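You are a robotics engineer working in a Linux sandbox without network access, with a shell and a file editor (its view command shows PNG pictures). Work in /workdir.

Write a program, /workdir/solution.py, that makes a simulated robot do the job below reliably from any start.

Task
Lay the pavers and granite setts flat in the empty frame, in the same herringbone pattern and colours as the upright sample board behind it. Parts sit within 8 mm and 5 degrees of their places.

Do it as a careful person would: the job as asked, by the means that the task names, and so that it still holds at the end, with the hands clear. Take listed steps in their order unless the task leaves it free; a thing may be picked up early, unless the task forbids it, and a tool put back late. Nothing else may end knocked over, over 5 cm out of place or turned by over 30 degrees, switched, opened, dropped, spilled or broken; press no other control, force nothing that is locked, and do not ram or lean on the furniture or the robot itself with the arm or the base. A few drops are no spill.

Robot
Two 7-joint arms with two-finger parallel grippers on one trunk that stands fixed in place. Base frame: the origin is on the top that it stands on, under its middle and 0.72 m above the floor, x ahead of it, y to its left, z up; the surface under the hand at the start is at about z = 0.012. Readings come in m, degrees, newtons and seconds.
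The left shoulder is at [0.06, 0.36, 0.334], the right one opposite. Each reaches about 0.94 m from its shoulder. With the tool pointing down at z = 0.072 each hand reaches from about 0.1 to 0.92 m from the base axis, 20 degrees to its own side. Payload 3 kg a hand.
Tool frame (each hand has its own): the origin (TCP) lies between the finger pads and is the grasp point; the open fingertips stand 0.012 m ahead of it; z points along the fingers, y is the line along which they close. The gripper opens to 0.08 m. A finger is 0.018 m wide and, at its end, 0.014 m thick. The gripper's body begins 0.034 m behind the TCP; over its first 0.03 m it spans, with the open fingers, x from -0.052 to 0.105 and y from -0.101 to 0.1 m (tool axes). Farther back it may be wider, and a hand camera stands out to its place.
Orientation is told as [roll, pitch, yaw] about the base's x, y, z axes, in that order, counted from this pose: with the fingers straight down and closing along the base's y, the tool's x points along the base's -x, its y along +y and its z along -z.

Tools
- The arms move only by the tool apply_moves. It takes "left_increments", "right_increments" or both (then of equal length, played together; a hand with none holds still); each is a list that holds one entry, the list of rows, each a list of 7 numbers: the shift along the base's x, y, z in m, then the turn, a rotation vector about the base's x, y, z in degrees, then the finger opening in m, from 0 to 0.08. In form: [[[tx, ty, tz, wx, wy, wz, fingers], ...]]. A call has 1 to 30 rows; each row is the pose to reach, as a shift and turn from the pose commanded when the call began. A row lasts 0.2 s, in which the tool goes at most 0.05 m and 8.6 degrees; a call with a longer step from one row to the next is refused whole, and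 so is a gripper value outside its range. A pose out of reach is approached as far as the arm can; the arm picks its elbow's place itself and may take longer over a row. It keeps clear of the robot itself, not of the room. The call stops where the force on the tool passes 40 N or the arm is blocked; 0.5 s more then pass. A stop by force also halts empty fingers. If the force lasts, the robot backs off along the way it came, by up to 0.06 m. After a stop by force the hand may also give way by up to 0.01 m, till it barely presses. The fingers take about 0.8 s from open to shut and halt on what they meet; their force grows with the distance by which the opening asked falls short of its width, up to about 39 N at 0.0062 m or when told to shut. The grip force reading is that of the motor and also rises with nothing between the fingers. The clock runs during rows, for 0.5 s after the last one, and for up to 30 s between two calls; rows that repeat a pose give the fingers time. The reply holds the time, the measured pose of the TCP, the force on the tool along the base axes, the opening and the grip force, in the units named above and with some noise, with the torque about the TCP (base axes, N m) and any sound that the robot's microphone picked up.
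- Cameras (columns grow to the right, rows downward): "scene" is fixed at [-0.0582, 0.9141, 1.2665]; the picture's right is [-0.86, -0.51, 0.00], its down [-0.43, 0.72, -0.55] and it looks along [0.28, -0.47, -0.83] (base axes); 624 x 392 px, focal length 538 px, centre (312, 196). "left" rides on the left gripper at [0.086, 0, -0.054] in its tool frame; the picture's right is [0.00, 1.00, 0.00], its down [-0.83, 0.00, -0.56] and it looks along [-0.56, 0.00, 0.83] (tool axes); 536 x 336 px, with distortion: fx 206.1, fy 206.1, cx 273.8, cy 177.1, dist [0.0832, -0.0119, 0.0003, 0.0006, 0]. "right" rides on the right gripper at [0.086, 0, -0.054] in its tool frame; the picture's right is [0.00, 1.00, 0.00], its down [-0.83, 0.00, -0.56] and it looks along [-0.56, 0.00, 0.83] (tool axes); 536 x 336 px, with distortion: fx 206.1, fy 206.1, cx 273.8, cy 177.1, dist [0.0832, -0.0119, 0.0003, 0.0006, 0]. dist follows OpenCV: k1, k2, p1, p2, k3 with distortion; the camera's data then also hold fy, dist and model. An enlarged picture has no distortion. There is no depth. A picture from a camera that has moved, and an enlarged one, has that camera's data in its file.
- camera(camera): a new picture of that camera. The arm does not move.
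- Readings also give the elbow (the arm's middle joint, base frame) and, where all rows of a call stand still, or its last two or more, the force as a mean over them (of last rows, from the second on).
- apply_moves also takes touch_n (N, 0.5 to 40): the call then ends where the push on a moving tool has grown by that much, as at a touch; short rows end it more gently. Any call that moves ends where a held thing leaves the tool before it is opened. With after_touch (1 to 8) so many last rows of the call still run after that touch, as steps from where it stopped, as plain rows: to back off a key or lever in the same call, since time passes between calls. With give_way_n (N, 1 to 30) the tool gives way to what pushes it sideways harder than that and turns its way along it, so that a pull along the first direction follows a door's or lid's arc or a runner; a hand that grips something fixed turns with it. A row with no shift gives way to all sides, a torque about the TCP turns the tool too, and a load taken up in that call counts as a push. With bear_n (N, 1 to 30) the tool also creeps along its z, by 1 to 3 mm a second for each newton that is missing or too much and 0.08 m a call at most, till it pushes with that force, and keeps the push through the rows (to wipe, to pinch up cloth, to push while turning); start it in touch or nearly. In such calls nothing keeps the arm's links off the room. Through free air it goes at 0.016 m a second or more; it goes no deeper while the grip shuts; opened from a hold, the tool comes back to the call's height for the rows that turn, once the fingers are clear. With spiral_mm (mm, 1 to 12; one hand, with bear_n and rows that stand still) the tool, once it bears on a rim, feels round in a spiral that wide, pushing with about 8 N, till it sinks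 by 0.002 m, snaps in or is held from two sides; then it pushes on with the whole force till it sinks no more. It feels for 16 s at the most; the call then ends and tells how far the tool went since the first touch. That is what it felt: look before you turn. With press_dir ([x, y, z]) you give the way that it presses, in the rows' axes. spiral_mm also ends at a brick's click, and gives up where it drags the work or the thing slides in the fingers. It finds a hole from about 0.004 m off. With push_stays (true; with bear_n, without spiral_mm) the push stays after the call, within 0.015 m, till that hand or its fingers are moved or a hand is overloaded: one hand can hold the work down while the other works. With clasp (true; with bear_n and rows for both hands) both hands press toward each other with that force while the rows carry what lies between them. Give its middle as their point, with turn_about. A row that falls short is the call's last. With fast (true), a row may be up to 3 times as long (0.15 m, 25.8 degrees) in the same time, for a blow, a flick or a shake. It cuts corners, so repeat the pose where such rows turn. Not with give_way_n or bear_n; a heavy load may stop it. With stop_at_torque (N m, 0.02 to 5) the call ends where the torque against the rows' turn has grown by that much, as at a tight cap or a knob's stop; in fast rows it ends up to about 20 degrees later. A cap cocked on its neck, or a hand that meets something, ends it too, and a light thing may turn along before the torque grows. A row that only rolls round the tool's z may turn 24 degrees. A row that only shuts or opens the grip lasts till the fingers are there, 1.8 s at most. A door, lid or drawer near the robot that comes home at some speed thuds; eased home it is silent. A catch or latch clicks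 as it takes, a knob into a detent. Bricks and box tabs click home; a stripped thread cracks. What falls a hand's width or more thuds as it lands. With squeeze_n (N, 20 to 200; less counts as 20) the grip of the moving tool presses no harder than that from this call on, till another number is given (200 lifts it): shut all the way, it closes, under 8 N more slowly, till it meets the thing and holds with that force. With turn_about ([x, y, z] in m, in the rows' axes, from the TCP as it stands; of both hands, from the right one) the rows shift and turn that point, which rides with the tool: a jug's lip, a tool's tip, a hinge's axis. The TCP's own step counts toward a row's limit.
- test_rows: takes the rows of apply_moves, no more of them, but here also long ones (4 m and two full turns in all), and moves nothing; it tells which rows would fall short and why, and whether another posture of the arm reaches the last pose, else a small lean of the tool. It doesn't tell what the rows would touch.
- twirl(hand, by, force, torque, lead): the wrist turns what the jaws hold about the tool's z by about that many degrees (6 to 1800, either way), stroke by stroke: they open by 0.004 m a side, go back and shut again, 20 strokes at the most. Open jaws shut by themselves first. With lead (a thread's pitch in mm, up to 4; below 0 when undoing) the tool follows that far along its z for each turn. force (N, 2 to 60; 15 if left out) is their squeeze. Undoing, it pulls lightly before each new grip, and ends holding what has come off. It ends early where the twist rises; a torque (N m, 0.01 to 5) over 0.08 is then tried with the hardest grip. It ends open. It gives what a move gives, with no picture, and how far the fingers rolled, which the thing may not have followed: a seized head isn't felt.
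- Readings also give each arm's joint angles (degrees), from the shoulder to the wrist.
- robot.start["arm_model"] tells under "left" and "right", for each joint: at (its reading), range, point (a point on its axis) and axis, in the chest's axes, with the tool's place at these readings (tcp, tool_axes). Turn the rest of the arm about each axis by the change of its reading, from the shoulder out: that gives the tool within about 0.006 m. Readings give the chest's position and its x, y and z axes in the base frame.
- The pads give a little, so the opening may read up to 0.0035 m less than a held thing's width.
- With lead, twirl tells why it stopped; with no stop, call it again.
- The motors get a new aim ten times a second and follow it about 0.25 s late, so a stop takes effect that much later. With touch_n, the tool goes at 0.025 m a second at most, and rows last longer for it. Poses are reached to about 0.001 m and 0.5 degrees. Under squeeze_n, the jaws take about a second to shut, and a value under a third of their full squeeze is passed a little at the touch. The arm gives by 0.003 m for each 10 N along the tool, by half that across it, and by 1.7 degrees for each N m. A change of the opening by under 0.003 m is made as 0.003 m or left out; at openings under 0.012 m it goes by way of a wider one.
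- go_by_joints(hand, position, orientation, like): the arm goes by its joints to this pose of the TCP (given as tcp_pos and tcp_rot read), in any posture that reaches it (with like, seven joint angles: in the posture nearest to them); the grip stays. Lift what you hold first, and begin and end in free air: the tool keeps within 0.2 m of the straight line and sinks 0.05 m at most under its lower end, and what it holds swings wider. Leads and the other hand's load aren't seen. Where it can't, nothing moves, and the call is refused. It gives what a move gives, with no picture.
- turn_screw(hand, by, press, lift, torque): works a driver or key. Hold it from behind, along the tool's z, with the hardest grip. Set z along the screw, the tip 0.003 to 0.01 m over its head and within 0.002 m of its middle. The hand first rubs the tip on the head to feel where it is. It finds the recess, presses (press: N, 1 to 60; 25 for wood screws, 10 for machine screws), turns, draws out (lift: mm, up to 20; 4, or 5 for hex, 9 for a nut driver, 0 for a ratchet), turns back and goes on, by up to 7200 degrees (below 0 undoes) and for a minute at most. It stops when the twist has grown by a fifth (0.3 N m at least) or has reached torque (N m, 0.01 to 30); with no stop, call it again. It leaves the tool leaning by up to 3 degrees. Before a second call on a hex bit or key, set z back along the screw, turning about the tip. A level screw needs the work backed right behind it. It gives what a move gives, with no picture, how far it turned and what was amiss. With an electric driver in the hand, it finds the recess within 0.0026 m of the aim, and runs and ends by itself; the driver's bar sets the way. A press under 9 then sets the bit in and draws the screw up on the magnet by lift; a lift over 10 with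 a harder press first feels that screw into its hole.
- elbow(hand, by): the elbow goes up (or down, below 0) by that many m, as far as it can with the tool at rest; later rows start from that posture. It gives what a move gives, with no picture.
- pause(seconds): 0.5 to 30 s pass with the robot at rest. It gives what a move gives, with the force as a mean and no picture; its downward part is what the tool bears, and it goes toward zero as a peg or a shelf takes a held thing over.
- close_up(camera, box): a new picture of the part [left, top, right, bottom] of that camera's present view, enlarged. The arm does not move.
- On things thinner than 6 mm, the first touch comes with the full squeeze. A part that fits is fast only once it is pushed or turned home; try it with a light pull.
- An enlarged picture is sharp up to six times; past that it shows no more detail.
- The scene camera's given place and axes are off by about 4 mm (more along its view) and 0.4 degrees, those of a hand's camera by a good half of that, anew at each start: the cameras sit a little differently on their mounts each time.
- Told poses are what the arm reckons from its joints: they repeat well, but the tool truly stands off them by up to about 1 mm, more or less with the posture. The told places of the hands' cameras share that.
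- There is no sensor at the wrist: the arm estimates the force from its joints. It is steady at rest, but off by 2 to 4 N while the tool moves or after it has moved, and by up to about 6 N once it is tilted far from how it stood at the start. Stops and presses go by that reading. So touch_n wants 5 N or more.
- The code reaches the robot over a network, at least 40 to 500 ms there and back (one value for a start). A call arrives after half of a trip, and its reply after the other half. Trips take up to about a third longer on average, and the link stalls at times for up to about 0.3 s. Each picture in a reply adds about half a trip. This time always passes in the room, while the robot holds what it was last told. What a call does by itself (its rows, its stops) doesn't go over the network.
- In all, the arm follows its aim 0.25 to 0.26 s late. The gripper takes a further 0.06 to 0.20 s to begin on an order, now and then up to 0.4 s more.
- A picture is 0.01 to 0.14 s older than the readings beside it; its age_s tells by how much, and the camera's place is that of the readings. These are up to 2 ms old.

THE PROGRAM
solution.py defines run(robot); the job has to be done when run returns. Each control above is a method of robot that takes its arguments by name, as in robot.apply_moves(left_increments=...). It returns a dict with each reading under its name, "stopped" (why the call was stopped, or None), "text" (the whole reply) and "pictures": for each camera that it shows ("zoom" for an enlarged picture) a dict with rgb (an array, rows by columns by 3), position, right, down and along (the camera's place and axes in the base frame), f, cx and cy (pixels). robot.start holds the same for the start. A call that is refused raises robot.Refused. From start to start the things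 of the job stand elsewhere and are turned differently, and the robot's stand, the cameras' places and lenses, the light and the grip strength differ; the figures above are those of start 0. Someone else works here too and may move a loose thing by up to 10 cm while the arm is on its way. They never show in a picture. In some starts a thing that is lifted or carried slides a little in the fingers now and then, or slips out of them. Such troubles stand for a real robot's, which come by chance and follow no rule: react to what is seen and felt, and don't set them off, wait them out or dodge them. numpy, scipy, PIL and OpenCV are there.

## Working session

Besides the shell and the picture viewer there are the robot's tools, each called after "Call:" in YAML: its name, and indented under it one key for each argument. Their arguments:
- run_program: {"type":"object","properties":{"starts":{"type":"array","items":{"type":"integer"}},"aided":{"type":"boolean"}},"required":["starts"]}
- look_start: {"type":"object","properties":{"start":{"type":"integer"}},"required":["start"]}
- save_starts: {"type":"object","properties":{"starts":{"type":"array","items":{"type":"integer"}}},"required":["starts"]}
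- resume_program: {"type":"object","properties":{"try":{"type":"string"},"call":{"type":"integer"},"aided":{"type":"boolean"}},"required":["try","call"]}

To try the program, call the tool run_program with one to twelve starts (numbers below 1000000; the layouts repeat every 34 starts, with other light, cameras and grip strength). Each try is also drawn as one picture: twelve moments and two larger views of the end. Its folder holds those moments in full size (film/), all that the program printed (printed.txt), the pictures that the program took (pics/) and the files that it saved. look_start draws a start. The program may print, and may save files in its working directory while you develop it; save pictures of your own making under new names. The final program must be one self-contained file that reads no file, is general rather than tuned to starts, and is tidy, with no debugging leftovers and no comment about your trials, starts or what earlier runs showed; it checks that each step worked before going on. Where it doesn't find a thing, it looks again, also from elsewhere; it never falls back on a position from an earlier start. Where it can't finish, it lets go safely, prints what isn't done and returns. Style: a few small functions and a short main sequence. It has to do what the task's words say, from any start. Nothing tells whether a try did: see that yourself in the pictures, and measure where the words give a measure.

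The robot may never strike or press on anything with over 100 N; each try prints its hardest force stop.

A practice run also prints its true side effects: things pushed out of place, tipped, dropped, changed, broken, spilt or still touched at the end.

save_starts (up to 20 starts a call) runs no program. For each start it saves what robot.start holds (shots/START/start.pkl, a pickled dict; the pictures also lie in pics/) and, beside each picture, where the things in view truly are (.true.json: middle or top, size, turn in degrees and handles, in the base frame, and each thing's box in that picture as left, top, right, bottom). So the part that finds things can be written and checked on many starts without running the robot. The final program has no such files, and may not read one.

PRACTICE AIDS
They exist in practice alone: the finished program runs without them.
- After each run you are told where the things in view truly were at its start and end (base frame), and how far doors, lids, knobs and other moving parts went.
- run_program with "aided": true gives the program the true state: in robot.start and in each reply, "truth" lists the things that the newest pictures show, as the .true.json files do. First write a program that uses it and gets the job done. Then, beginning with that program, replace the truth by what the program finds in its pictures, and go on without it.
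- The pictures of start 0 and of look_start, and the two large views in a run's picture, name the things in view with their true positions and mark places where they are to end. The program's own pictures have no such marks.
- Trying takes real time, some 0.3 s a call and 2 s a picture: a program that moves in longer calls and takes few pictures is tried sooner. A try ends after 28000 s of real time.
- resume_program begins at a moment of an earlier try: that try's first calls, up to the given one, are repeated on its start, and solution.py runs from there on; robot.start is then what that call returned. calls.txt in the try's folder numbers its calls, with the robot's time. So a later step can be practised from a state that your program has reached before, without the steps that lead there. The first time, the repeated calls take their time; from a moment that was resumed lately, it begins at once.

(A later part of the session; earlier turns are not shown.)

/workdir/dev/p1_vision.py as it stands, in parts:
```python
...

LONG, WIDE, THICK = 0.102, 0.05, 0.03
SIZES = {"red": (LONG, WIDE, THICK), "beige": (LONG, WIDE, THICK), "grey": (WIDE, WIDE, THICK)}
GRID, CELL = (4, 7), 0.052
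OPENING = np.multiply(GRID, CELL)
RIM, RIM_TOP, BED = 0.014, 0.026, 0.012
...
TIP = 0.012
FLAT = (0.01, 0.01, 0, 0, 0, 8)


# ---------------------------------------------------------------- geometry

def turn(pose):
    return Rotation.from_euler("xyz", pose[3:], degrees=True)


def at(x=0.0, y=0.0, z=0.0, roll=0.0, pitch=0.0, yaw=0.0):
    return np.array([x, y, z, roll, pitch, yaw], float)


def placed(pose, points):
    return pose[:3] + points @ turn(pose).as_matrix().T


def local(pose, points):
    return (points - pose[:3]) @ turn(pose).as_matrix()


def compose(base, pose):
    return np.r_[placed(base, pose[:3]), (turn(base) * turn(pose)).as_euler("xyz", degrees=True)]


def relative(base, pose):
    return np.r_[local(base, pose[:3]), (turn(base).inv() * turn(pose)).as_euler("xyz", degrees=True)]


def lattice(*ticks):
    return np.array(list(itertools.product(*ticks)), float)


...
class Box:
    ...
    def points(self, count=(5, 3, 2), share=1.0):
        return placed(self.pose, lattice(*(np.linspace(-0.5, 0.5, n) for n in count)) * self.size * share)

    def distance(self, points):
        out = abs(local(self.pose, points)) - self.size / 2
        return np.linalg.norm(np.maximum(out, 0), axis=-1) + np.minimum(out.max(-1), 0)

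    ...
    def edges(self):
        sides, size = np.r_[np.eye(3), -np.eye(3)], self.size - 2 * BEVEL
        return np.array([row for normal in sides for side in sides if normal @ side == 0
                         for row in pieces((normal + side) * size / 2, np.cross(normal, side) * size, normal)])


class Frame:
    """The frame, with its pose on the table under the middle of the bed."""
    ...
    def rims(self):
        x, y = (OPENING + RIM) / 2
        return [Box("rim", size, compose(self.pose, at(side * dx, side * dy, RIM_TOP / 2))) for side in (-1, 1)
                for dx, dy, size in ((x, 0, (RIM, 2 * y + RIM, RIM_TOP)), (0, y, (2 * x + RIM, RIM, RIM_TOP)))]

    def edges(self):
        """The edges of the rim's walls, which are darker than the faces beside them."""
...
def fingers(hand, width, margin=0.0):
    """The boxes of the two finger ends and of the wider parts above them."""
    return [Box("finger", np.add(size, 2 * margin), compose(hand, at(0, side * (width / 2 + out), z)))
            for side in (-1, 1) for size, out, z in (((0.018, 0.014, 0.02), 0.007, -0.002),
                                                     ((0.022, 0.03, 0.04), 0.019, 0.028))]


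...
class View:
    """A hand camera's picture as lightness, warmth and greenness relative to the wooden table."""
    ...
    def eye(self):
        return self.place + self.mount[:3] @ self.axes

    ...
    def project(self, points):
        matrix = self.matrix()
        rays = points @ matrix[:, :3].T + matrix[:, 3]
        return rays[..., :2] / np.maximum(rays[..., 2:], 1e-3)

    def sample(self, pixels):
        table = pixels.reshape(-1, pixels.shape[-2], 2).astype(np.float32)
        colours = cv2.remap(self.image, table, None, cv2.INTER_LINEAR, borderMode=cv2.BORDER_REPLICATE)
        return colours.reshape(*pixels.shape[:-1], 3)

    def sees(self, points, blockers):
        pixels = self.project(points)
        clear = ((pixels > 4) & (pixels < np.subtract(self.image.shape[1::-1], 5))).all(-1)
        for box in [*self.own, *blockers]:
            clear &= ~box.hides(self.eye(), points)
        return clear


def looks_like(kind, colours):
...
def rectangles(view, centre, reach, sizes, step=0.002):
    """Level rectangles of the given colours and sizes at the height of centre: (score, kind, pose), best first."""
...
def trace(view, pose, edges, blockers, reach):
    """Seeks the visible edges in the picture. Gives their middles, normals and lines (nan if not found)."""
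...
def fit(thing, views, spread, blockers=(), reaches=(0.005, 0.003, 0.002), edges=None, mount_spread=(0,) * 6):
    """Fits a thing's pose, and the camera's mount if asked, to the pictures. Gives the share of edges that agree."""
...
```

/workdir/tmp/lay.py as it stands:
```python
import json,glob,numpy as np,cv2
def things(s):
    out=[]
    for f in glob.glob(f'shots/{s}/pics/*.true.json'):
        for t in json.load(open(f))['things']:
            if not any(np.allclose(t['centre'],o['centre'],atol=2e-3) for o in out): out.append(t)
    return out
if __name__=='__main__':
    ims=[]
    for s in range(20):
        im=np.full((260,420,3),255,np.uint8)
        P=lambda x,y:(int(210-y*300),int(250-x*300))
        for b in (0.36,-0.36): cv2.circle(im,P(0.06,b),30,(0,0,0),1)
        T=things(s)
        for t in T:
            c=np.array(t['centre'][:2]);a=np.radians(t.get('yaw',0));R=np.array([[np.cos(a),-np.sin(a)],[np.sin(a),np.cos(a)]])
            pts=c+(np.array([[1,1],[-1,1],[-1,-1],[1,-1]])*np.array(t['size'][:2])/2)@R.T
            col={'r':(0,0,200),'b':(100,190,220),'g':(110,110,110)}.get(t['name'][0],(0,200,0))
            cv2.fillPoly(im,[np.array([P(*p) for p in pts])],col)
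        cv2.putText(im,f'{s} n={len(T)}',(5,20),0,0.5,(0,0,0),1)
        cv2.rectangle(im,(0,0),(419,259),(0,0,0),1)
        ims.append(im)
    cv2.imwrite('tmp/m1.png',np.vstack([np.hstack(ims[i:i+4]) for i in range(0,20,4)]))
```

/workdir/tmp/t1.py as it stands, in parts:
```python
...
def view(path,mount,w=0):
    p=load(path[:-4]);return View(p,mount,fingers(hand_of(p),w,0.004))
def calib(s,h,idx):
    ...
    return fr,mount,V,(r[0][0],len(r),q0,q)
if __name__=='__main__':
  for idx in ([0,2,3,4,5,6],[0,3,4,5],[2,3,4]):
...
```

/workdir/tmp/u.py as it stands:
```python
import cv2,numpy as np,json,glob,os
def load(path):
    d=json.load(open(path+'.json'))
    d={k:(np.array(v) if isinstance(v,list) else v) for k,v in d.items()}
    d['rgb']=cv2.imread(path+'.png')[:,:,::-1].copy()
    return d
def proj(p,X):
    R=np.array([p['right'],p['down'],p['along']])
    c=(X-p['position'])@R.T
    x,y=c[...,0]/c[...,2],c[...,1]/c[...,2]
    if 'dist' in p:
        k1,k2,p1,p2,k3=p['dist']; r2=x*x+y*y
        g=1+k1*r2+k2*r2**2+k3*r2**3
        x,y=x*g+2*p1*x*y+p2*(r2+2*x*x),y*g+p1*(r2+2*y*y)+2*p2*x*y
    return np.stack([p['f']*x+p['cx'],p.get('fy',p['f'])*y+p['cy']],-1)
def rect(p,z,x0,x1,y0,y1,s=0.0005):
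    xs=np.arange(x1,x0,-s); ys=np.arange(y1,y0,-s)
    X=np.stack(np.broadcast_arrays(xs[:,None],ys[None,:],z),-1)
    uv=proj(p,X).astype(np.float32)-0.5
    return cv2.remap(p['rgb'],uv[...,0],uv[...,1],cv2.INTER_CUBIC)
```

```bash
cd /workdir && cat > tmp/t2.py <<'E'
from t1 import *
def true_boxes(s):
    return [Box({'r':'red','b':'beige','g':'grey'}[t['name'][0]],t['size'],at(*t['centre'],yaw=t['yaw'])) for t in things(s)]
if __name__=='__main__':
  D={}
  for s in range(12):
    for h in (0,1): D[s,h]=calib(s,h,[0,2,3,4,5,6])
  for idx in ([0,2,3,4,5,6],[2,3,4,5,6],[3,4,6],[2,4,6],[2,3,4,6]):
   for k in (1,0.3,0.12):
    E=[];P=[]
    for (s,h),(fr0,m,V,q) in D.items():
        m0=m.copy(); fr=Frame(fr0.pose.copy()); W=[V[i] for i in idx]
        m[:]=0
        ms=np.array((.0015,.0015,.004,.003,.003,.003))*k
        e=fr.edges()
        fit(fr,W,FLAT,fr.rims(),(0.012,0.006,0.003,0.002),e[e[:,2]<0.02],ms*1.0)
        m1=m.copy()
        # restart prior at zero mount
        import p1_vision as pv
        fit(fr,W,FLAT,fr.rims(),(0.003,0.002),None,ms*0.3)
        E.append(np.r_[fr.pose[0]*1e3-425,(fr.pose[1]*1e3+25)%50-25,fr.pose[5]])
        T=true_boxes(s)
        for v in (V[3],V[4],V[2]):
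            for b in T:
                o=[x for x in T if x is not b]+fr.rims()
                if np.linalg.norm((b.pose[:3]-v.eye())[:2])<0.22 and v.sees(b.points((2,2,2)),[]).all():
                    c=Box(b.kind,b.size,b.pose); qq=fit(c,[v],FLAT,o,(0.004,0.002))
                    P.append(np.r_[(c.pose-b.pose)[:2]*1e3,(c.pose[5]-b.pose[5]+180)%360-180,qq])
        m[:]=m0
    P=np.array(P)
    print(idx,k,'frame',np.mean(E,0),np.std(E,0),abs(np.array(E)).max(0),'parts',len(P),np.sqrt((P**2).mean(0)),abs(P).max(0),np.percentile(P[:,3],[0,5,50]))
E
cd /workdir && python3 tmp/t2.py
```

```text
[0, 2, 3, 4, 5, 6] 1 frame [ 0.28 -0.07 -0.02] [0.69 0.56 0.23] [2.06 1.1  0.54] parts 27 [1.07 1.16 0.79 0.88] [2.29 2.27 2.67 1.  ] [0.72 0.75 0.86]
[0, 2, 3, 4, 5, 6] 0.3 frame [ 0.16 -0.09  0.02] [0.72 0.55 0.18] [1.75 1.11 0.5 ] parts 27 [0.97 1.   0.53 0.89] [1.85 1.89 2.08 1.  ] [0.75 0.76 0.88]
[0, 2, 3, 4, 5, 6] 0.12 frame [ 0.12 -0.11  0.03] [0.87 0.75 0.18] [1.89 2.22 0.47] parts 27 [1.18 0.91 0.58 0.9 ] [2.57 2.09 2.22 1.  ] [0.75 0.8  0.9 ]
[2, 3, 4, 5, 6] 1 frame [ 0.14 -0.09  0.02] [0.65 0.55 0.19] [1.43 1.17 0.51] parts 27 [1.1  1.12 0.68 0.88] [2.53 2.2  2.6  1.  ] [0.72 0.75 0.86]
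[2, 3, 4, 5, 6] 0.3 frame [ 0.09 -0.11  0.03] [0.68 0.54 0.18] [1.41 1.12 0.44] parts 27 [1.   0.99 0.64 0.89] [1.72 2.04 2.14 1.  ] [0.75 0.76 0.88]
[2, 3, 4, 5, 6] 0.12 frame [ 0.03 -0.08  0.03] [0.83 0.67 0.17] [1.58 1.39 0.44] parts 27 [1.14 0.92 0.58 0.91] [2.13 1.92 2.26 1.  ] [0.75 0.8  0.9 ]
[3, 4, 6] 1 frame [ 0.09 -0.09  0.02] [0.63 0.58 0.16] [1.37 1.41 0.43] parts 28 [1.02 0.94 0.68 0.89] [1.95 2.01 2.58 1.  ] [0.75 0.76 0.87]
[3, 4, 6] 0.3 frame [ 0.1  -0.12  0.03] [0.68 0.73 0.17] [1.53 1.72 0.44] parts 28 [1.11 0.94 0.56 0.9 ] [2.11 2.08 2.22 1.  ] [0.75 0.78 0.89]
[3, 4, 6] 0.12 frame [ 0.07 -0.03  0.02] [1.02 0.95 0.15] [2.59 1.91 0.44] parts 27 [1.25 1.19 0.58 0.89] [2.84 2.55 2.29 1.  ] [0.67 0.76 0.89]
[2, 4, 6] 1 frame [ 0.12 -0.09  0.02] [0.65 0.58 0.16] [1.52 1.04 0.4 ] parts 27 [1.02 0.99 0.68 0.88] [2.05 1.77 2.57 1.  ] [0.75 0.76 0.87]
[2, 4, 6] 0.3 frame [ 0.08 -0.14  0.04] [0.68 0.58 0.17] [1.38 1.19 0.45] parts 28 [0.99 0.87 0.56 0.9 ] [1.94 1.65 2.19 1.  ] [0.75 0.78 0.89]
[2, 4, 6] 0.12 frame [-0.02 -0.14  0.04] [0.92 0.73 0.17] [1.96 1.39 0.44] parts 27 [1.13 0.96 0.58 0.9 ] [2.2  2.15 2.26 1.  ] [0.71 0.79 0.9 ]
[2, 3, 4, 6] 1 frame [ 0.13 -0.1   0.01] [0.63 0.56 0.17] [1.57 1.03 0.45] parts 27 [0.94 1.07 0.46 0.88] [1.91 2.05 1.61 1.  ] [0.75 0.76 0.86]
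[2, 3, 4, 6] 0.3 frame [ 0.09 -0.13  0.03] [0.67 0.55 0.18] [1.38 1.07 0.45] parts 27 [0.96 0.89 0.55 0.89] [1.78 1.93 2.17 1.  ] [0.75 0.76 0.88]
[2, 3, 4, 6] 0.12 frame [ 0.04 -0.21  0.02] [0.98 0.84 0.18] [2.12 2.51 0.45] parts 27 [1.21 0.89 0.59 0.9 ] [2.74 2.2  2.28 1.  ] [0.71 0.78 0.9 ]
```

```bash
cd /workdir
cat > dev/p2_arm.py <<'E'


# ---------------------------------------------------------------- moving

class Arm:
    def __init__(self, robot, name):
        self.robot, self.name, self.side = robot, name, 1 if name == "left" else -1
        self.mount = np.zeros(6)
        self.home = at(0.36, 0.6 * self.side, 0.35)
        self.read(robot.start)
        self.aim, self.opening = self.pose, self.width

    def unwound(self, pose):
        """The pose with its yaw in the range that this wrist can turn through."""
        middle = -60 * self.side
        return np.r_[pose[:5], (pose[5] - middle + 180) % 360 - 180 + middle]

    def read(self, reply):
        self.pose = self.unwound(np.r_[reply[self.name + "_tcp_pos"], reply[self.name + "_tcp_rot"]])
        self.width = reply[self.name + "_width"]

    def path(self, poses, stride, swing):
        poses, path = [self.aim, *map(self.unwound, poses)], []
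        for a, b in zip(poses, poses[1:]):
            count = max(np.linalg.norm((b - a)[:3]) / stride, np.linalg.norm((b - a)[3:]) / swing)
            path += list(np.linspace(a, b, int(count) + 2)[1:])
        return path

    def rows(self, path):
        rows = [np.r_[(pose - self.aim)[:3], (turn(pose) * turn(self.aim).inv()).as_rotvec(degrees=True), self.opening]
                for pose in path]
        return {self.name + "_increments": [np.array(rows).tolist()]}

    def reaches(self, *poses):
        return "fall short" not in self.robot.test_rows(**self.rows(self.path(poses, 2, 80)))["text"]

    def move(self, *poses, opening=None, stride=0.04, **options):
        """Goes through the poses and tells whether the hand arrived."""
        self.opening = self.opening if opening is None else opening
        path = self.path(poses, stride, 7.5)
        for first in range(0, len(path), 22):
            leg = path[first:first + 22]
            reply = self.robot.apply_moves(**self.rows(leg + leg[-1:]), **options)
            self.read(reply)
            log(" ", self.name, "to", leg[-1], self.opening, "err", (self.pose - leg[-1]) * MM, "w", self.width, reply[self.name + "_contact_force"], reply["stopped"], reply["clock"])  #D
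            if reply["stopped"]: log(reply["text"][:300])  #D
            if reply["stopped"] or (abs(self.pose - leg[-1]) > (0.003, 0.003, 0.003, 2, 2, 2)).any():
                self.aim = self.pose
                return False
            self.aim = leg[-1]
        return True

    def rest(self):
        """Takes up the home pose with the elbow in its usual place."""
        self.read(self.robot.go_by_joints(hand=self.name, position=self.home[:3].tolist(), orientation=[0, 0, 0],
                                          like=[-35, -35, 0, 145, 0, 70, 0]))
        self.aim = self.home

    def look(self):
        reply = self.robot.close_up(camera=self.name, box=[0, 0, 536, 336])
        TRUTH[:] = reply.get("truth") or []; SHOTS.append(1); log("  picture", len(SHOTS) - 1)  #D
        return View(reply["pictures"]["zoom"], self.mount, fingers(self.pose, self.width, 0.004))
E
cat > dev/build.py <<'E'
import sys,glob,re
final='final' in sys.argv
extra=[a for a in sys.argv[1:] if a.endswith('.py')]
files=sorted(glob.glob('/workdir/dev/p[0-9]_*.py'))
if extra: files=[f for f in files if not f.endswith('_main.py')]+extra
src=''.join(open(f).read() for f in files)
DBG='''
np.set_printoptions(precision=4, suppress=True, linewidth=200)
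TRUTH, SHOTS, MM, _LOG = [], [], np.array([1e3, 1e3, 1e3, 1, 1, 1]), []
def log(*a):
    if not _LOG: _LOG.append(open("log.txt", "w"))
    print(*[np.array2string(x, precision=4 if abs(x).max(initial=0) < 1e9 else 1, separator=" ", formatter={"float_kind": lambda v: f"{v:.4g}"}) if isinstance(x, np.ndarray) else x for x in a], file=_LOG[0], flush=True)
'''
if final:
    src=''.join(l for l in src.splitlines(True) if not l.rstrip().endswith('#D'))
else:
    src=src.replace('\nLONG, WIDE',DBG+'\nLONG, WIDE',1)
open('/workdir/solution.py','w').write(src)
print(len(src.splitlines()),'lines')
E
cat > dev/t_drag.py <<'E'

def run(robot):
    L, R = Arm(robot, "left"), Arm(robot, "right")
    for a in (L, R):
        a.move(np.r_[a.aim[:2] - [0.03, 0], 0.37, 0, 0, 0]); a.rest()
    def near(p):
        R.look(); log("TRUTH", [(t["centre"], t["yaw"], t["tilt"]) for t in TRUTH if np.linalg.norm(np.array(t["centre"][:2]) - p[:2]) < 0.07])
    for p, d, n, w in ((at(0.422, -0.29, 0.042, yaw=-7), at(0, -0.03, yaw=15), 8, 0.012),
                    (at(0.586, -0.219, 0.042, yaw=-18), at(-0.04, 0), 15, 0.0),
                    (at(0.25, -0.05, 0.042, yaw=0), at(0.0, 0.02, yaw=20), 6, 0.0),
                    (at(0.299, -0.137, 0.042, yaw=-26), at(0.004, 0.003, yaw=3), 12, 0.012),
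                    (at(0.451, -0.104, 0.042, yaw=-2), at(0.0, 0.05, yaw=0), 10, 0.012)):
        R.move(p + at(z=0.08), opening=w); near(p)
        R.move(p + at(z=0.012))
        R.move(p - at(z=0.004), touch_n=6)
        q = R.aim.copy()
        R.move(q, q, q, q + d, bear_n=n, stride=0.004)
        R.move(R.aim + at(z=0.08)); near(p + d)
        log("WANT", p + d)
E
python3 dev/build.py dev/t_drag.py
```

```text
325 lines
```

Call:
run_program:
  starts: [0]
  aided: true

```text
start 0: the program ran to its end; ended at 54 s after 39 calls; force stops 2, the hardest at 41 N; side effects: none; picture: runs/007_start0/film.png
truly, at the start (base frame, m): granite sett middle [0.221, 0.184, 0.015], turned 72.0 degrees; beige paver middle [0.586, -0.324, 0.015], turned -10.0 degrees; beige paver middle [0.595, -0.106, 0.015], turned 25.0 degrees; granite sett middle [0.254, 0.102, 0.015], turned -92.0 degrees; red paver middle [0.415, 0.505, 0.015], turned 1.0 degrees; red paver middle [0.639, 0.537, 0.015], turned -15.0 degrees; red paver middle [0.347, 0.405, 0.015], turned 30.0 degrees; red paver middle [0.451, -0.104, 0.015], turned -2.0 degrees; granite sett middle [0.199, 0.262, 0.015], turned -104.0 degrees; beige paver middle [0.375, 0.606, 0.015], turned -37.0 degrees; beige paver middle [0.557, 0.41, 0.015], turned 47.0 degrees; beige paver middle [0.586, -0.219, 0.015], turned -18.0 degrees; granite sett middle [0.235, 0.401, 0.015], turned -74.0 degrees; red paver middle [0.422, -0.29, 0.015], turned -7.0 degrees; red paver middle [0.299, -0.137, 0.015], turned -26.0 degrees; granite sett middle [0.25, -0.05, 0.015], turned -90.0 degrees
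truly, at the end (base frame, m): granite sett middle [0.221, 0.184, 0.015], turned 72.0 degrees; beige paver middle [0.586, -0.324, 0.015], turned -10.0 degrees; beige paver middle [0.595, -0.106, 0.015], turned 25.0 degrees; granite sett middle [0.254, 0.102, 0.015], turned -92.0 degrees; red paver middle [0.415, 0.505, 0.015], turned 1.0 degrees; red paver middle [0.639, 0.537, 0.015], turned -15.0 degrees; red paver middle [0.347, 0.405, 0.015], turned 30.0 degrees; red paver middle [0.453, -0.093, 0.015], turned 0.0 degrees; granite sett middle [0.199, 0.262, 0.015], turned -104.0 degrees; beige paver middle [0.375, 0.606, 0.015], turned -37.0 degrees; beige paver middle [0.557, 0.41, 0.015], turned 47.0 degrees; beige paver middle [0.546, -0.219, 0.015], turned -18.0 degrees; granite sett middle [0.235, 0.401, 0.015], turned -74.0 degrees; red paver middle [0.422, -0.316, 0.015], turned 6.0 degrees; red paver middle [0.301, -0.135, 0.015], turned -25.0 degrees; rubber mallet middle [0.74, -0.26, 0.029], turned -85.0 degrees
```

```bash
cd /workdir && cat $(ls -d runs/*_start0 | tail -1)/log.txt | cut -c1-220
```

```text
  left to [0.2982 0.4952 0.37 0 0 0] 0.08 err [-0.1 -0.3 -0.3 0 -0.1 -0.1] w 0.08 [0.2, -2.4, -0.6] None 1.4
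  right to [0.4505 0.0642 0.37 0 0 0] 0.08 err [-0.2 -0.1 0 0 -0.1 0] w 0.08 [0.5, 0.8, -1.6] None 4.6
  right to [0.422 -0.29 0.122 0 0 -7] 0.012 err [-0.3 -0.4 0 0 0.2 0] w 0.0125 [-0.6, -0.6, 1.3] None 10.1
  picture 0
TRUTH [([0.422, -0.29, 0.015], -7.0, 0)]
  right to [0.422 -0.29 0.054 0 0 -7] 0.012 err [-0.3 -0.1 0.1 0 0.1 0] w 0.0125 [-1.2, 1.5, -0.3] None 11.5
  right to [0.422 -0.29 0.038 0 0 -7] 0.012 err [0.1 0 4.5 0 0.1 0] w 0.0125 [-3.0, 0.7, 3.8] stopped in row 2 (right hand): the force on the tool changed by as much as was asked; the commanded pose now lies on the row's
clock: 12.9
left_tcp_pos: [0.3599, 0.5997, 0.3498]
left_tcp_rot: [0.0, 0.0, 0.0]
left_contact_force: [0.0, -2.7, 0.1]
left_wrist_torque: [0.33, 0.01, 0.17]
left_width: 0.08
left_finger_force: 0.0
left_joint angles: [-13.2, -32.5, -22.9, 145.3, -13.3, 65.7, -27.3]
left_elbow: [-0.0499, 0.3672, 0.6411
  right to [0.4221 -0.32 0.0425 0 0.1 8] 0.012 err [0.9 0.9 -0.3 0 -0.2 0.1] w 0.0125 [-0.6, 4.2, 7.0] None 15.9
  right to [0.4221 -0.32 0.1225 0 0.1 8] 0.012 err [-0.8 0.3 -2.2 0 -0.2 0] w 0.0125 [0.0, 0.2, -1.6] None 17.1
  picture 1
TRUTH [([0.422, -0.316, 0.015], 6.0, 0)]
WANT [0.422 -0.32 0.042 0 0 8]
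  right to [0.586 -0.219 0.122 0 0 -18] 0.0 err [-0.2 0.7 -2.6 -0.1 0 0.1] w 0.0 [-0.6, -1.2, -0.5] None 19.1
  picture 2
TRUTH [([0.586, -0.219, 0.015], -18.0, 0)]
  right to [0.586 -0.219 0.054 0 0 -18] 0.0 err [-0.4 0.5 -2.9 0 0 0.1] w 0.0 [-2.2, 0.5, -0.9] None 20.5
  right to [0.586 -0.219 0.038 0 0 -18] 0.0 err [0.2 0.2 4.6 0 0 0.1] w 0.0 [-0.8, 0.0, 1.2] stopped in row 2 (right hand): the force on the tool changed by as much as was asked; the commanded pose now lies on the row's 
clock: 21.8
left_tcp_pos: [0.36, 0.5995, 0.3498]
left_tcp_rot: [0.0, 0.0, 0.0]
left_contact_force: [-0.4, -3.4, 0.6]
left_wrist_torque: [0.31, 0.07, 0.13]
left_width: 0.08
left_finger_force: 0.1
left_joint angles: [-13.2, -32.5, -22.9, 145.3, -13.3, 65.7, -27.3]
left_elbow: [-0.0499, 0.3672, 0.6411]
  right to [0.5462 -0.2188 0.0426 0 0 -17.9] 0.0 err [3.8 0.3 0 0.1 -0.4 0] w 0.0 [5.1, -1.2, 13.8] None 25.4
  right to [0.55 -0.2185 0.1226 0.1 -0.4 -17.9] 0.0 err [-4.5 -0.5 -7.4 -0.1 0.3 0] w 0.0 [-1.1, 0.5, -1.0] None 26.8
  picture 3
TRUTH [([0.546, -0.219, 0.015], -18.0, 0)]
WANT [0.546 -0.219 0.042 0 0 -18]
  right to [0.25 -0.05 0.122 0 0 0] 0.0 err [0.2 0.3 -0.2 -0.2 -0.1 -0.2] w 0.0 [0.8, -0.6, -0.3] None 29.6
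  picture 4
TRUTH []
  right to [0.25 -0.05 0.054 0 0 0] 0.0 err [0.2 -0.2 0.2 -0.1 0.2 0.1] w 0.0 [-0.9, 1.0, 1.5] None 31.0
  right to [0.25 -0.05 0.038 0 0 0] 0.0 err [0.1 0.2 4.5 0 0.1 0.1] w 0.0 [-1.2, -0.9, 1.2] stopped in row 2 (right hand): the force on the tool passed its limit at 41 N (the readings are from after the stop); the comman
clock: 32.3
left_tcp_pos: [0.36, 0.5994, 0.3497]
left_tcp_rot: [0.0, 0.0, 0.0]
left_contact_force: [0.4, -4.0, -0.9]
left_wrist_torque: [0.41, 0.12, 0.25]
left_width: 0.08
left_finger_force: 0.0
left_joint angles: [-13.2, -32.5, -22.9, 145.3, -13.3, 65.7, -27.2]
left_elbow: [-0.0499, 0.3672, 0.6411]
  right to [0.2501 -0.0298 0.0425 0 0.1 20.1] 0.0 err [0.1 -0.6 -0.1 0 -0.1 -0.2] w 0.0 [0.4, -4.3, 4.6] None 34.9
  right to [0.2501 -0.0298 0.1225 0 0.1 20.1] 0.0 err [0.2 -0.3 -1.7 0 -0.1 -0.3] w 0.0 [-1.1, -0.3, -1.2] None 36.1
  picture 5
TRUTH [([0.226, 0.022, 0.015], -109.0, 0)]
WANT [0.25 -0.03 0.042 0 0 20]
  right to [0.299 -0.137 0.122 0 0 -26] 0.012 err [-0.4 -0.4 -1.9 0 0.2 0.2] w 0.0121 [0.7, 1.6, 0.8] None 38.5
  picture 6
TRUTH [([0.299, -0.137, 0.015], -26.0, 0)]
  right to [0.299 -0.137 0.054 0 0 -26] 0.012 err [0.4 0.2 -1.4 -0.1 0.1 0.1] w 0.0121 [-0.5, 0.9, 2.3] None 40.0
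  right to [0.299 -0.137 0.038 0 0 -26] 0.012 err [0 0.3 4.3 -0.1 0.1 0.1] w 0.0121 [-2.8, -0.4, 6.7] stopped in row 2 (right hand): the force on the tool changed by as much as was asked; the commanded pose now lies on t
clock: 41.4
left_tcp_pos: [0.3601, 0.5995, 0.3496]
left_tcp_rot: [0.0, 0.0, 0.0]
left_contact_force: [1.6, -3.4, -0.8]
left_wrist_torque: [0.3, 0.39, 0.24]
left_width: 0.08
left_finger_force: 0.0
left_joint angles: [-13.2, -32.5, -22.9, 145.3, -13.3, 65.7, -27.2]
left_elbow: [-0.0499, 0.3672, 0.6411
  right to [0.303 -0.1337 0.0423 -0.1 0.1 -22.9] 0.012 err [-0.3 -2.776e-14 0.1 0.1 -0.1 -0.2] w 0.0121 [-2.2, 0.1, 9.9] None 43.2
  right to [0.303 -0.1337 0.1223 -0.1 0.1 -22.9] 0.012 err [0.1 -2.776e-14 -1.4 0.1 -0.1 -0.1] w 0.0121 [-2.0, 1.3, -1.4] None 44.7
  picture 7
TRUTH [([0.301, -0.135, 0.015], -25.0, 0)]
WANT [0.303 -0.134 0.042 0 0 -23]
  right to [0.451 -0.104 0.122 0 0 -2] 0.012 err [0.1 -0.5 -1.9 0.1 0 0] w 0.0121 [-1.7, 1.0, -1.1] None 46.5
  picture 8
TRUTH [([0.451, -0.104, 0.015], -2.0, 0)]
  right to [0.451 -0.104 0.054 0 0 -2] 0.012 err [-0.1 -0.1 -2 0.2 0 -0.1] w 0.0121 [-1.0, 1.6, 1.0] None 47.9
  right to [0.451 -0.104 0.038 0 0 -2] 0.012 err [-0.5 0.1 4.7 0.1 0 -0.1] w 0.0121 [-2.2, -0.1, 2.8] stopped in row 2 (right hand): the force on the tool changed by as much as was asked; the commanded pose now lies on t
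clock: 49.2
left_tcp_pos: [0.3601, 0.5995, 0.3496]
left_tcp_rot: [0.0, 0.0, 0.0]
left_contact_force: [0.9, -2.7, -1.5]
left_wrist_torque: [0.23, 0.33, 0.18]
left_width: 0.08
left_finger_force: 0.0
left_joint angles: [-13.2, -32.5, -22.9, 145.3, -13.3, 65.7, -27.2]
left_elbow: [-0.0499, 0.3672, 0.641
  right to [0.4505 -0.0539 0.0427 0.1 0 -2.1] 0.012 err [0.4 -21.8 -0.2 -0.2 0 0] w 0.0121 [-0.1, 0.2, 1.5] stopped in row 13 (right hand): the force on the tool passed its limit at 40 N (the readings are from after the 
clock: 52.3
left_tcp_pos: [0.36, 0.5995, 0.3496]
left_tcp_rot: [0.0, 0.0, 0.0]
left_contact_force: [1.0, -2.7, -1.4]
left_wrist_torque: [0.21, 0.35, 0.21]
left_width: 0.08
left_finger_force: 0.1
left_joint angles: [-13.2, -32.5, -22.9, 145.3, -13.3, 65.7, -27.3]
left_elbow: [-0.0499, 0.3672, 0.6411]
  right to [0.4509 -0.0757 0.1225 -0.1 0 -2.1] 0.012 err [-0.1 0.4 0.3 0 0 0] w 0.0121 [0.1, -0.3, -1.3] None 53.5
  picture 9
TRUTH [([0.453, -0.093, 0.015], 0.0, 0)]
WANT [0.451 -0.054 0.042 0 0 -2]
```

```bash
cd /workdir && grep -h "^stopped" runs/007_start0/log.txt | head -0; grep -o "stopped in row.*" runs/007_start0/log.txt | sort | uniq | cut -c1-420
```

```text
stopped in row 13 (right hand): the force on the tool passed its limit at 40 N (the readings are from after the stop); the commanded pose is now the measured one 52.3
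stopped in row 2 (right hand): the force on the tool changed by as much as was asked; the commanded pose now lies on the row's line, as far along as the tool got 12.9
stopped in row 2 (right hand): the force on the tool changed by as much as was asked; the commanded pose now lies on the row's line, as far along as the tool got 21.8
stopped in row 2 (right hand): the force on the tool changed by as much as was asked; the commanded pose now lies on the row's line, as far along as the tool got 41.4
stopped in row 2 (right hand): the force on the tool changed by as much as was asked; the commanded pose now lies on the row's line, as far along as the tool got 49.2
stopped in row 2 (right hand): the force on the tool passed its limit at 41 N (the readings are from after the stop); the commanded pose is now the measured one 32.3
```

```bash
cd /workdir
cat > tmp/t3.py <<'E'
from t1 import *
for s in (0,1,4,7):
  f=sorted(glob.glob(f'runs/004_start{s}/pics/*zoom.png'))
  for i in (1,2,3,4,5,6,7,8):
    p=load(f[i][:-4])
    r,g,b=np.log(p['rgb'].astype(np.float32)+8).transpose(2,0,1)
    im=np.dstack([(r+g+b)/3,r-b,2*g-r-b]);wood=(im[...,1]>0.2)&(im[...,1]<0.7)&(abs(im[...,2])<0.2)
    print(s,i,np.median(im[wood],0),round(wood.mean(),2),'finger',np.median(im[300:325,200:225].reshape(-1,3),0),'mean',p['rgb'].mean((0,1)))
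E
python3 tmp/t3.py
```

```text
0 1 [ 5.14  0.33 -0.01] 0.44 finger [ 5.29 -0.08 -0.09] mean [150.4  130.75 115.72]
0 2 [ 5.16  0.36 -0.01] 0.7 finger [ 5.32 -0.01 -0.07] mean [182.86 151.61 128.23]
0 3 [ 5.14  0.35 -0.01] 0.53 finger [ 5.16  0.08 -0.06] mean [178.75 153.24 139.26]
0 4 [ 5.02  0.34 -0.01] 0.73 finger [ 5.08  0.01 -0.07] mean [159.29 129.32 112.29]
0 5 [ 4.96  0.32 -0.02] 0.79 finger [ 5.08 -0.02 -0.09] mean [151.52 125.87 111.68]
0 6 [ 4.94  0.35 -0.03] 0.63 finger [ 5.56 -0.02  0.02] mean [156.24 126.4  115.26]
0 7 [ 5.1   0.35 -0.01] 0.63 finger [5.57 0.   0.  ] mean [181.84 148.68 129.1 ]
0 8 [ 5.05  0.34 -0.01] 0.64 finger [ 5.33 -0.01 -0.06] mean [158.56 130.2  116.94]
1 1 [ 5.01  0.37 -0.01] 0.48 finger [ 5.1   0.02 -0.08] mean [140.43 116.45  97.55]
1 2 [5.13 0.39 0.  ] 0.72 finger [ 5.31  0.   -0.08] mean [180.05 144.83 119.8 ]
1 3 [5.08 0.38 0.  ] 0.59 finger [ 5.02  0.14 -0.06] mean [161.58 135.6  121.2 ]
1 4 [ 5.03  0.38 -0.01] 0.79 finger [ 5.    0.04 -0.07] mean [158.07 126.9  107.37]
1 5 [ 5.03  0.36 -0.01] 0.89 finger [ 5.07  0.06 -0.08] mean [158.39 130.77 111.35]
1 6 [ 4.92  0.34 -0.02] 0.78 finger [ 5.13 -0.11 -0.13] mean [138.55 115.19 102.05]
1 7 [ 5.03  0.37 -0.01] 0.68 finger [ 5.28 -0.14 -0.14] mean [162.95 132.65 114.77]
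1 8 [ 4.96  0.39 -0.  ] 0.73 finger [ 5.27  0.01 -0.08] mean [149.11 120.43 103.89]
4 1 [4.98 0.39 0.02] 0.45 finger [ 5.07 -0.01 -0.06] mean [125.92 106.42  86.09]
4 2 [4.93 0.41 0.03] 0.72 finger [ 5.1  -0.01 -0.04] mean [146.38 118.92  93.71]
4 3 [5.04 0.4  0.03] 0.59 finger [ 5.    0.17 -0.03] mean [155.21 130.38 111.44]
4 4 [4.88 0.39 0.03] 0.78 finger [ 4.81  0.1  -0.03] mean [135.5  110.03  90.43]
4 5 [4.81 0.37 0.02] 0.84 finger [ 4.84  0.07 -0.06] mean [127.62 105.7   88.45]
4 6 [4.84 0.41 0.02] 0.73 finger [ 5.13 -0.1  -0.11] mean [131.85 105.81  89.89]
4 7 [4.94 0.41 0.03] 0.7 finger [ 5.24 -0.12 -0.11] mean [157.24 126.84 104.86]
4 8 [4.92 0.39 0.03] 0.69 finger [ 5.24  0.02 -0.04] mean [139.49 113.47  96.84]
7 1 [5.05 0.34 0.02] 0.45 finger [ 5.17 -0.03 -0.04] mean [142.56 122.39 101.14]
7 2 [5.09 0.35 0.04] 0.71 finger [ 5.3  -0.05 -0.04] mean [169.21 141.55 116.45]
7 3 [5.05 0.36 0.04] 0.55 finger [ 5.01  0.1  -0.02] mean [151.96 130.26 113.83]
7 4 [4.97 0.35 0.03] 0.75 finger [ 4.97  0.01 -0.04] mean [147.37 122.62 104.04]
7 5 [4.85 0.32 0.02] 0.88 finger [ 4.92 -0.01 -0.06] mean [134.29 114.17  96.45]
7 6 [4.83 0.32 0.02] 0.7 finger [ 4.91 -0.01 -0.07] mean [125.67 107.94  95.02]
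7 7 [4.97 0.33 0.03] 0.62 finger [ 5.   -0.04 -0.07] mean [150.11 126.75 108.72]
7 8 [5.   0.36 0.04] 0.7 finger [ 5.33 -0.04 -0.05] mean [152.68 128.81 111.78]
```

```bash
cd /workdir && cat > dev/p3_site.py <<'E'


# ---------------------------------------------------------------- what is known of the table

def read_board(view, frame):
    """Finds the sample behind the frame. Gives its pose and the places in the frame, or None."""
    cells = lattice(np.arange(GRID[0]) - (GRID[0] - 1) / 2, np.arange(GRID[1]) - (GRID[1] - 1) / 2, [0]) * CELL
    patch = lattice(*[np.linspace(-0.02, 0.02, 5)] * 2, [0])

    def shares(pose):
        colours = view.sample(view.project(placed(pose, cells[:, None] + patch)))
        return np.array([looks_like(kind, colours).mean(1) for kind in SIZES])

    def joint(a, b):
        """How dark a line runs between two cells."""
        across = (b - a) / CELL
        strip = (a + b) / 2 + lattice(np.linspace(-0.01, 0.01, 21), np.linspace(-0.015, 0.015, 9)) @ [across, across[[1, 0, 2]]]
        light = view.sample(view.project(placed(board, strip)))[:, 0].reshape(21, 9).mean(1)
        return np.median(light) - light.min()

    near = np.arange(-0.04, 0.041, 0.004)
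    board = max((compose(frame.pose, BOARD + at(*shift)) for shift in lattice(near, 2 * near)),
                key=lambda pose: shares(pose).max(0).sum())
    log("board", relative(frame.pose, board), np.sort(shares(board).max(0))[:6], np.sort(np.sort(shares(board), 0)[1])[-3:])  #D
    if shares(board).max(0).min() < 0.4:
        return None
    kinds = np.array(list(SIZES))[shares(board).argmax(0)]
    places = [Box("grey", SIZES["grey"], at(*cell[:2], BED + THICK / 2)) for cell in cells[kinds == "grey"]]
    for kind in ("red", "beige"):
        odd = np.round((cells - cells[0]).sum(1) / CELL) % 2 == 1
        first, second = cells[(kinds == kind) & odd], cells[(kinds == kind) & ~odd]
        cost = np.array([[joint(a, b) if np.linalg.norm(a - b) < 1.1 * CELL else 100 for b in second] for a in first])
        if len(first) != len(second) or cost[linear_sum_assignment(cost)].sum() >= 100:
            return None
        for a, b in zip(first, second[linear_sum_assignment(cost)[1]]):
            places.append(Box(kind, SIZES[kind], at(*(a + b)[:2] / 2, BED + THICK / 2, yaw=90 * np.isclose(a[0], b[0]))))
    log("".join(k[0] for k in kinds[::-1]))  #D
    return board, places


def offset(part, pose):
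    """The part's pose in the axes of another pose, with its yaw taken the nearest way round."""
    off, period = relative(pose, part.pose), 90 if part.size[0] == part.size[1] else 180
    off[5] = (off[5] + period / 2) % period - period / 2
    return off


def clearance(points, boxes):
    return min([box.distance(points).min() for box in boxes], default=1.0)


def confirm(part, view, blockers, spread=FLAT):
    """Fits the part to the picture and tells whether its edges and its colour are there."""
    agree = fit(part, [view], spread, blockers, (0.004, 0.002))
    top = part.points((6, 4, 2), 0.8)[1::2]
    top = top[view.sees(top, blockers)]
    tint = looks_like(part.kind, view.sample(view.project(top))).mean() if len(top) else 0
    part.score = (round(agree, 2), round(tint, 2))  #D
    return agree > 0.55 and tint > 0.6


class Site:
    def __init__(self, frame, board, places):
        self.frame, self.places, self.parts = frame, places, []
        face = compose(board, at(0.03, 0, -0.02))
        self.board = [Box("board", (0.29, 0.4, 0.05), face),
                      Box("board", (0.2, 0.4, 0.05), compose(frame.pose, at(*relative(frame.pose, board)[:2] + [0.025, 0], 0.025)))]

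    def obstacles(self, without=None):
        return self.board + self.frame.rims() + [part for part in self.parts if part is not without]

    def goal(self, place):
        """Where a part is put: a little toward the far left corner, to leave room for the last ones."""
        return compose(self.frame.pose, place.pose * SNUG + SNUG_SHIFT)

    def filler(self, place):
        """The part that sits in this place, if any."""
        pose = compose(self.frame.pose, place.pose)
        for part in self.parts:
            off = offset(part, pose)
            if part.kind == place.kind and np.linalg.norm(off[:3]) < 0.006 and abs(off[3:]).max() < 3.5:
                return part
        return None

    def empty(self):
        return [place for place in self.places if not self.filler(place)]

    def loose(self):
        laid = [self.filler(place) for place in self.places]
        return [part for part in self.parts if part not in laid]

    def due(self):
        """The empty places that have no other empty one on their far or left side."""
        def follows(place, other):
            return any(other.distance(place.points(share=0.98) + shift).min() < 0.002 and
                       other.distance(place.points(share=0.98) + shift).min() < other.distance(place.points(share=0.98)).min() - 0.003
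                       for shift in ([0.008, 0, 0], [0, 0.008, 0]))
        empty = self.empty()
        return [place for place in empty if not any(follows(place, other) for other in empty if other is not place)]

    def framed(self, point):
        return (abs(local(self.frame.pose, point)[:2]) < OPENING / 2).all()

    def register(self, arm, view, blockers=()):
        """Moves the frame, and what lies in it, to where this hand sees it from here."""
        inside = {part: relative(self.frame.pose, part.pose) for part in self.parts if self.framed(part.pose[:3])}
        self.frame.pose = arm.frame_pose
        q = \
        fit(self.frame, [view], (0.0006, 0.0006, 0, 0, 0, 0.15), [*self.obstacles(), *blockers], (0.0025, 0.0015))
        log("  register", relative(arm.frame_pose, self.frame.pose) * MM, round(q, 2), len(trace(view, self.frame.pose, self.frame.edges(), [*self.obstacles(), *blockers], 0.001)[0]))  #D
        for part, pose in inside.items():
            part.pose = compose(self.frame.pose, pose)

    def observe(self, view, centre, reach):
        """Checks the known parts around centre against the picture and adds the ones that are new."""
        def in_sight(part):
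            seen = view.sees(part.points()[1::2], self.obstacles(part)).mean() > 0.75
            return seen and abs(part.pose[:2] - centre[:2]).max() < reach

        for part in [part for part in self.parts if in_sight(part)]:
            before = part.pose  #D
            if not confirm(part, view, self.obstacles(part)):
                self.parts.remove(part)
                log("  lost", part.kind, before, part.score)  #D
            else: log("  kept", part.kind, part.pose, part.score, (part.pose - before)[[0, 1, 5]] * [1e3, 1e3, 1], true_error(part))  #D
        levels = (0, BED) if self.frame.pose is not None and np.linalg.norm((centre - self.frame.pose[:3])[:2]) < reach + 0.2 else (0,)
        for level in levels:
            for score, kind, pose in rectangles(view, np.r_[centre[:2], level + THICK], reach, SIZES):
                part = Box(kind, SIZES[kind], pose - at(z=THICK / 2))
                if (self.framed(pose[:3]) == (level == BED) and in_sight(part)
                        and clearance(part.points(share=0.7), self.obstacles()) > 0):
                    if score > 0.5 and confirm(part, view, self.obstacles()):
                        self.parts.append(part)
                        log("  new", part.kind, part.pose, round(score, 2), part.score, true_error(part))  #D
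                    else: log("  no", part.kind, part.pose, round(score, 2), getattr(part, "score", ""), true_error(part))  #D


def true_error(part):  #D
    best = [offset(part, at(*t["centre"], yaw=t["yaw"])) * MM for t in TRUTH if "centre" in t and np.linalg.norm(np.array(t["centre"]) - part.pose[:3]) < 0.03]  #D
    return f"TRUE {np.round(best[0][[0, 1, 2, 5]], 1)}" if best else ""  #D
E
cat > tmp/t4.py <<'E'
import sys,subprocess; sys.path[:0]=['tmp','.']
from u import load
import t1,glob
from solution import *
import solution
solution._LOG.append(sys.stdout)
for s in range(12):
  for h in (0,1):
    fr,m,V,q=t1.calib(s,h,[2,3,4,6])
    r=read_board(V[1],fr)
    if r is None: print('NONE')
site=Site(fr,*r)
print([(p.kind,p.pose[[0,1,5]]) for p in site.due()])
E
python3 - <<'E'
import re
p='/workdir/dev/p1_vision.py';s=open(p).read()
s=s.replace("FLAT = (0.01, 0.01, 0, 0, 0, 8)\n","""FLAT = (0.01, 0.01, 0, 0, 0, 8)
BOARD = np.array([0.256, 0, 0.137, 0, -55, 0])
SNUG, SNUG_SHIFT = np.array([0.9865, 0.9923, 1, 1, 1, 1]), np.array([0.0012, 0.0014, 0, 0, 0, 0])
""")
open(p,'w').write(s)
E
python3 dev/build.py && python3 tmp/t4.py
```

```text
448 lines
board [0.256 -7.648e-17 0.137 0 -55 0] [0.2 0.52 0.68 1 1 1] [0 0 0]
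NONE
board [0.252 -6.393e-17 0.137 -7.527e-17 -55 -1.684e-17] [0.24 0.4 0.92 1 1 1] [0 0 0.08]
NONE
board [0.252 -6.692e-17 0.137 0 -55 0] [0.4 0.64 0.76 1 1 1] [0 0 0]
gbgrrbgbbrrbbgbrrbbrrrrgbrrg
board [0.252 -7.101e-17 0.137 1.169e-16 -55 -1.169e-16] [0.2 0.52 0.68 0.96 1 1] [0 0 0]
NONE
board [0.252 -6.262e-17 0.137 -9.211e-18 -55 -9.211e-18] [0.2 0.36 0.68 1 1 1] [0 0 0]
NONE
board [0.252 -8.178e-17 0.137 2e-17 -55 -3.843e-17] [0.4 0.6 0.76 0.88 0.96 1] [0 0 0]
gbgrrbgbbrrbbgbrrbbrrrrgbrrg
board [0.252 -7.118e-17 0.137 -7.903e-19 -55 2.842e-17] [0.2 0.52 0.6 0.96 0.96 1] [0 0 0]
NONE
board [0.252 -7.226e-17 0.137 -1.921e-17 -55 1e-17] [0.4 0.56 0.68 1 1 1] [0 0 0]
gbgrrbgbbrrbbgbrrbbrrrrgbrrg
board [0.252 -8.198e-17 0.137 -2.402e-18 -55 1.25e-18] [0.4 0.56 0.76 1 1 1] [0 0 0]
gbgrrbgbbrrbbgbrrbbrrrrgbrrg
board [0.252 -5.646e-17 0.137 0 -55 0] [0.2 0.36 0.76 1 1 1] [0 0 0]
NONE
board [0.256 -6.943e-17 0.137 3.952e-19 -55 -1.421e-17] [0.2 0.48 0.68 1 1 1] [0 0 0]
NONE
board [0.252 -6.937e-17 0.137 -2.882e-17 -55 1.5e-17] [0.4 0.64 0.64 1 1 1] [0 0 0]
gbgrrbgbbrrbbgbrrbbrrrrgbrrg
board [0.252 -7.139e-17 0.137 -1.921e-17 -55 1e-17] [0.2 0.48 0.68 1 1 1] [0 0 0]
NONE
board [0.252 -6.575e-17 0.137 -4.159e-17 -55 1.337e-16] [0.4 0.6 0.8 1 1 1] [0 0 0]
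gbgrrbgbbrrbbgbrrbbrrrrgbrrg
board [0.256 -6.939e-17 0.137 3.843e-17 -55 -2e-17] [0.2 0.52 0.68 1 1 1] [0 0 0]
NONE
board [0.256 -6.874e-17 0.137 0 -55 0] [0.2 0.52 0.6 1 1 1] [0 0 0]
NONE
board [0.252 -7.469e-17 0.137 -1.921e-17 -55 1e-17] [0.2 0.44 0.68 1 1 1] [0 0 0]
NONE
board [0.252 -7.917e-17 0.137 -2e-17 -55 3.843e-17] [0.2 0.4 0.68 1 1 1] [0 0 0]
NONE
board [0.252 -7.121e-17 0.137 -8.001e-17 -55 1.537e-16] [0.2 0.52 0.56 1 1 1] [0 0 0]
NONE
board [0.252 -7.237e-17 0.137 -7.903e-19 -55 2.842e-17] [0.2 0.44 0.6 1 1 1] [0 0 0]
NONE
board [0.252 -7.18e-17 0.137 -4.922e-17 -55 6.764e-17] [0.28 0.56 0.56 1 1 1] [0 0 0]
NONE
board [0.252 -6.902e-17 0.137 7.843e-17 -55 -9.686e-17] [0.2 0.52 0.6 1 1 1] [0 0 0]
NONE
board [0.252 -7.207e-17 0.137 -5.198e-18 -55 1.671e-17] [0.2 0.44 0.68 1 1 1] [0 0 0]
NONE
board [0.252 -6.908e-17 0.137 -9.879e-20 -55 3.553e-18] [0.2 0.52 0.52 1 1 1] [0 0 0]
NONETraceback (most recent call last):
  File "/workdir/tmp/t4.py", line 12, in <module>
    site=Site(fr,*r)
TypeError: Value after * must be an iterable, not NoneType
```

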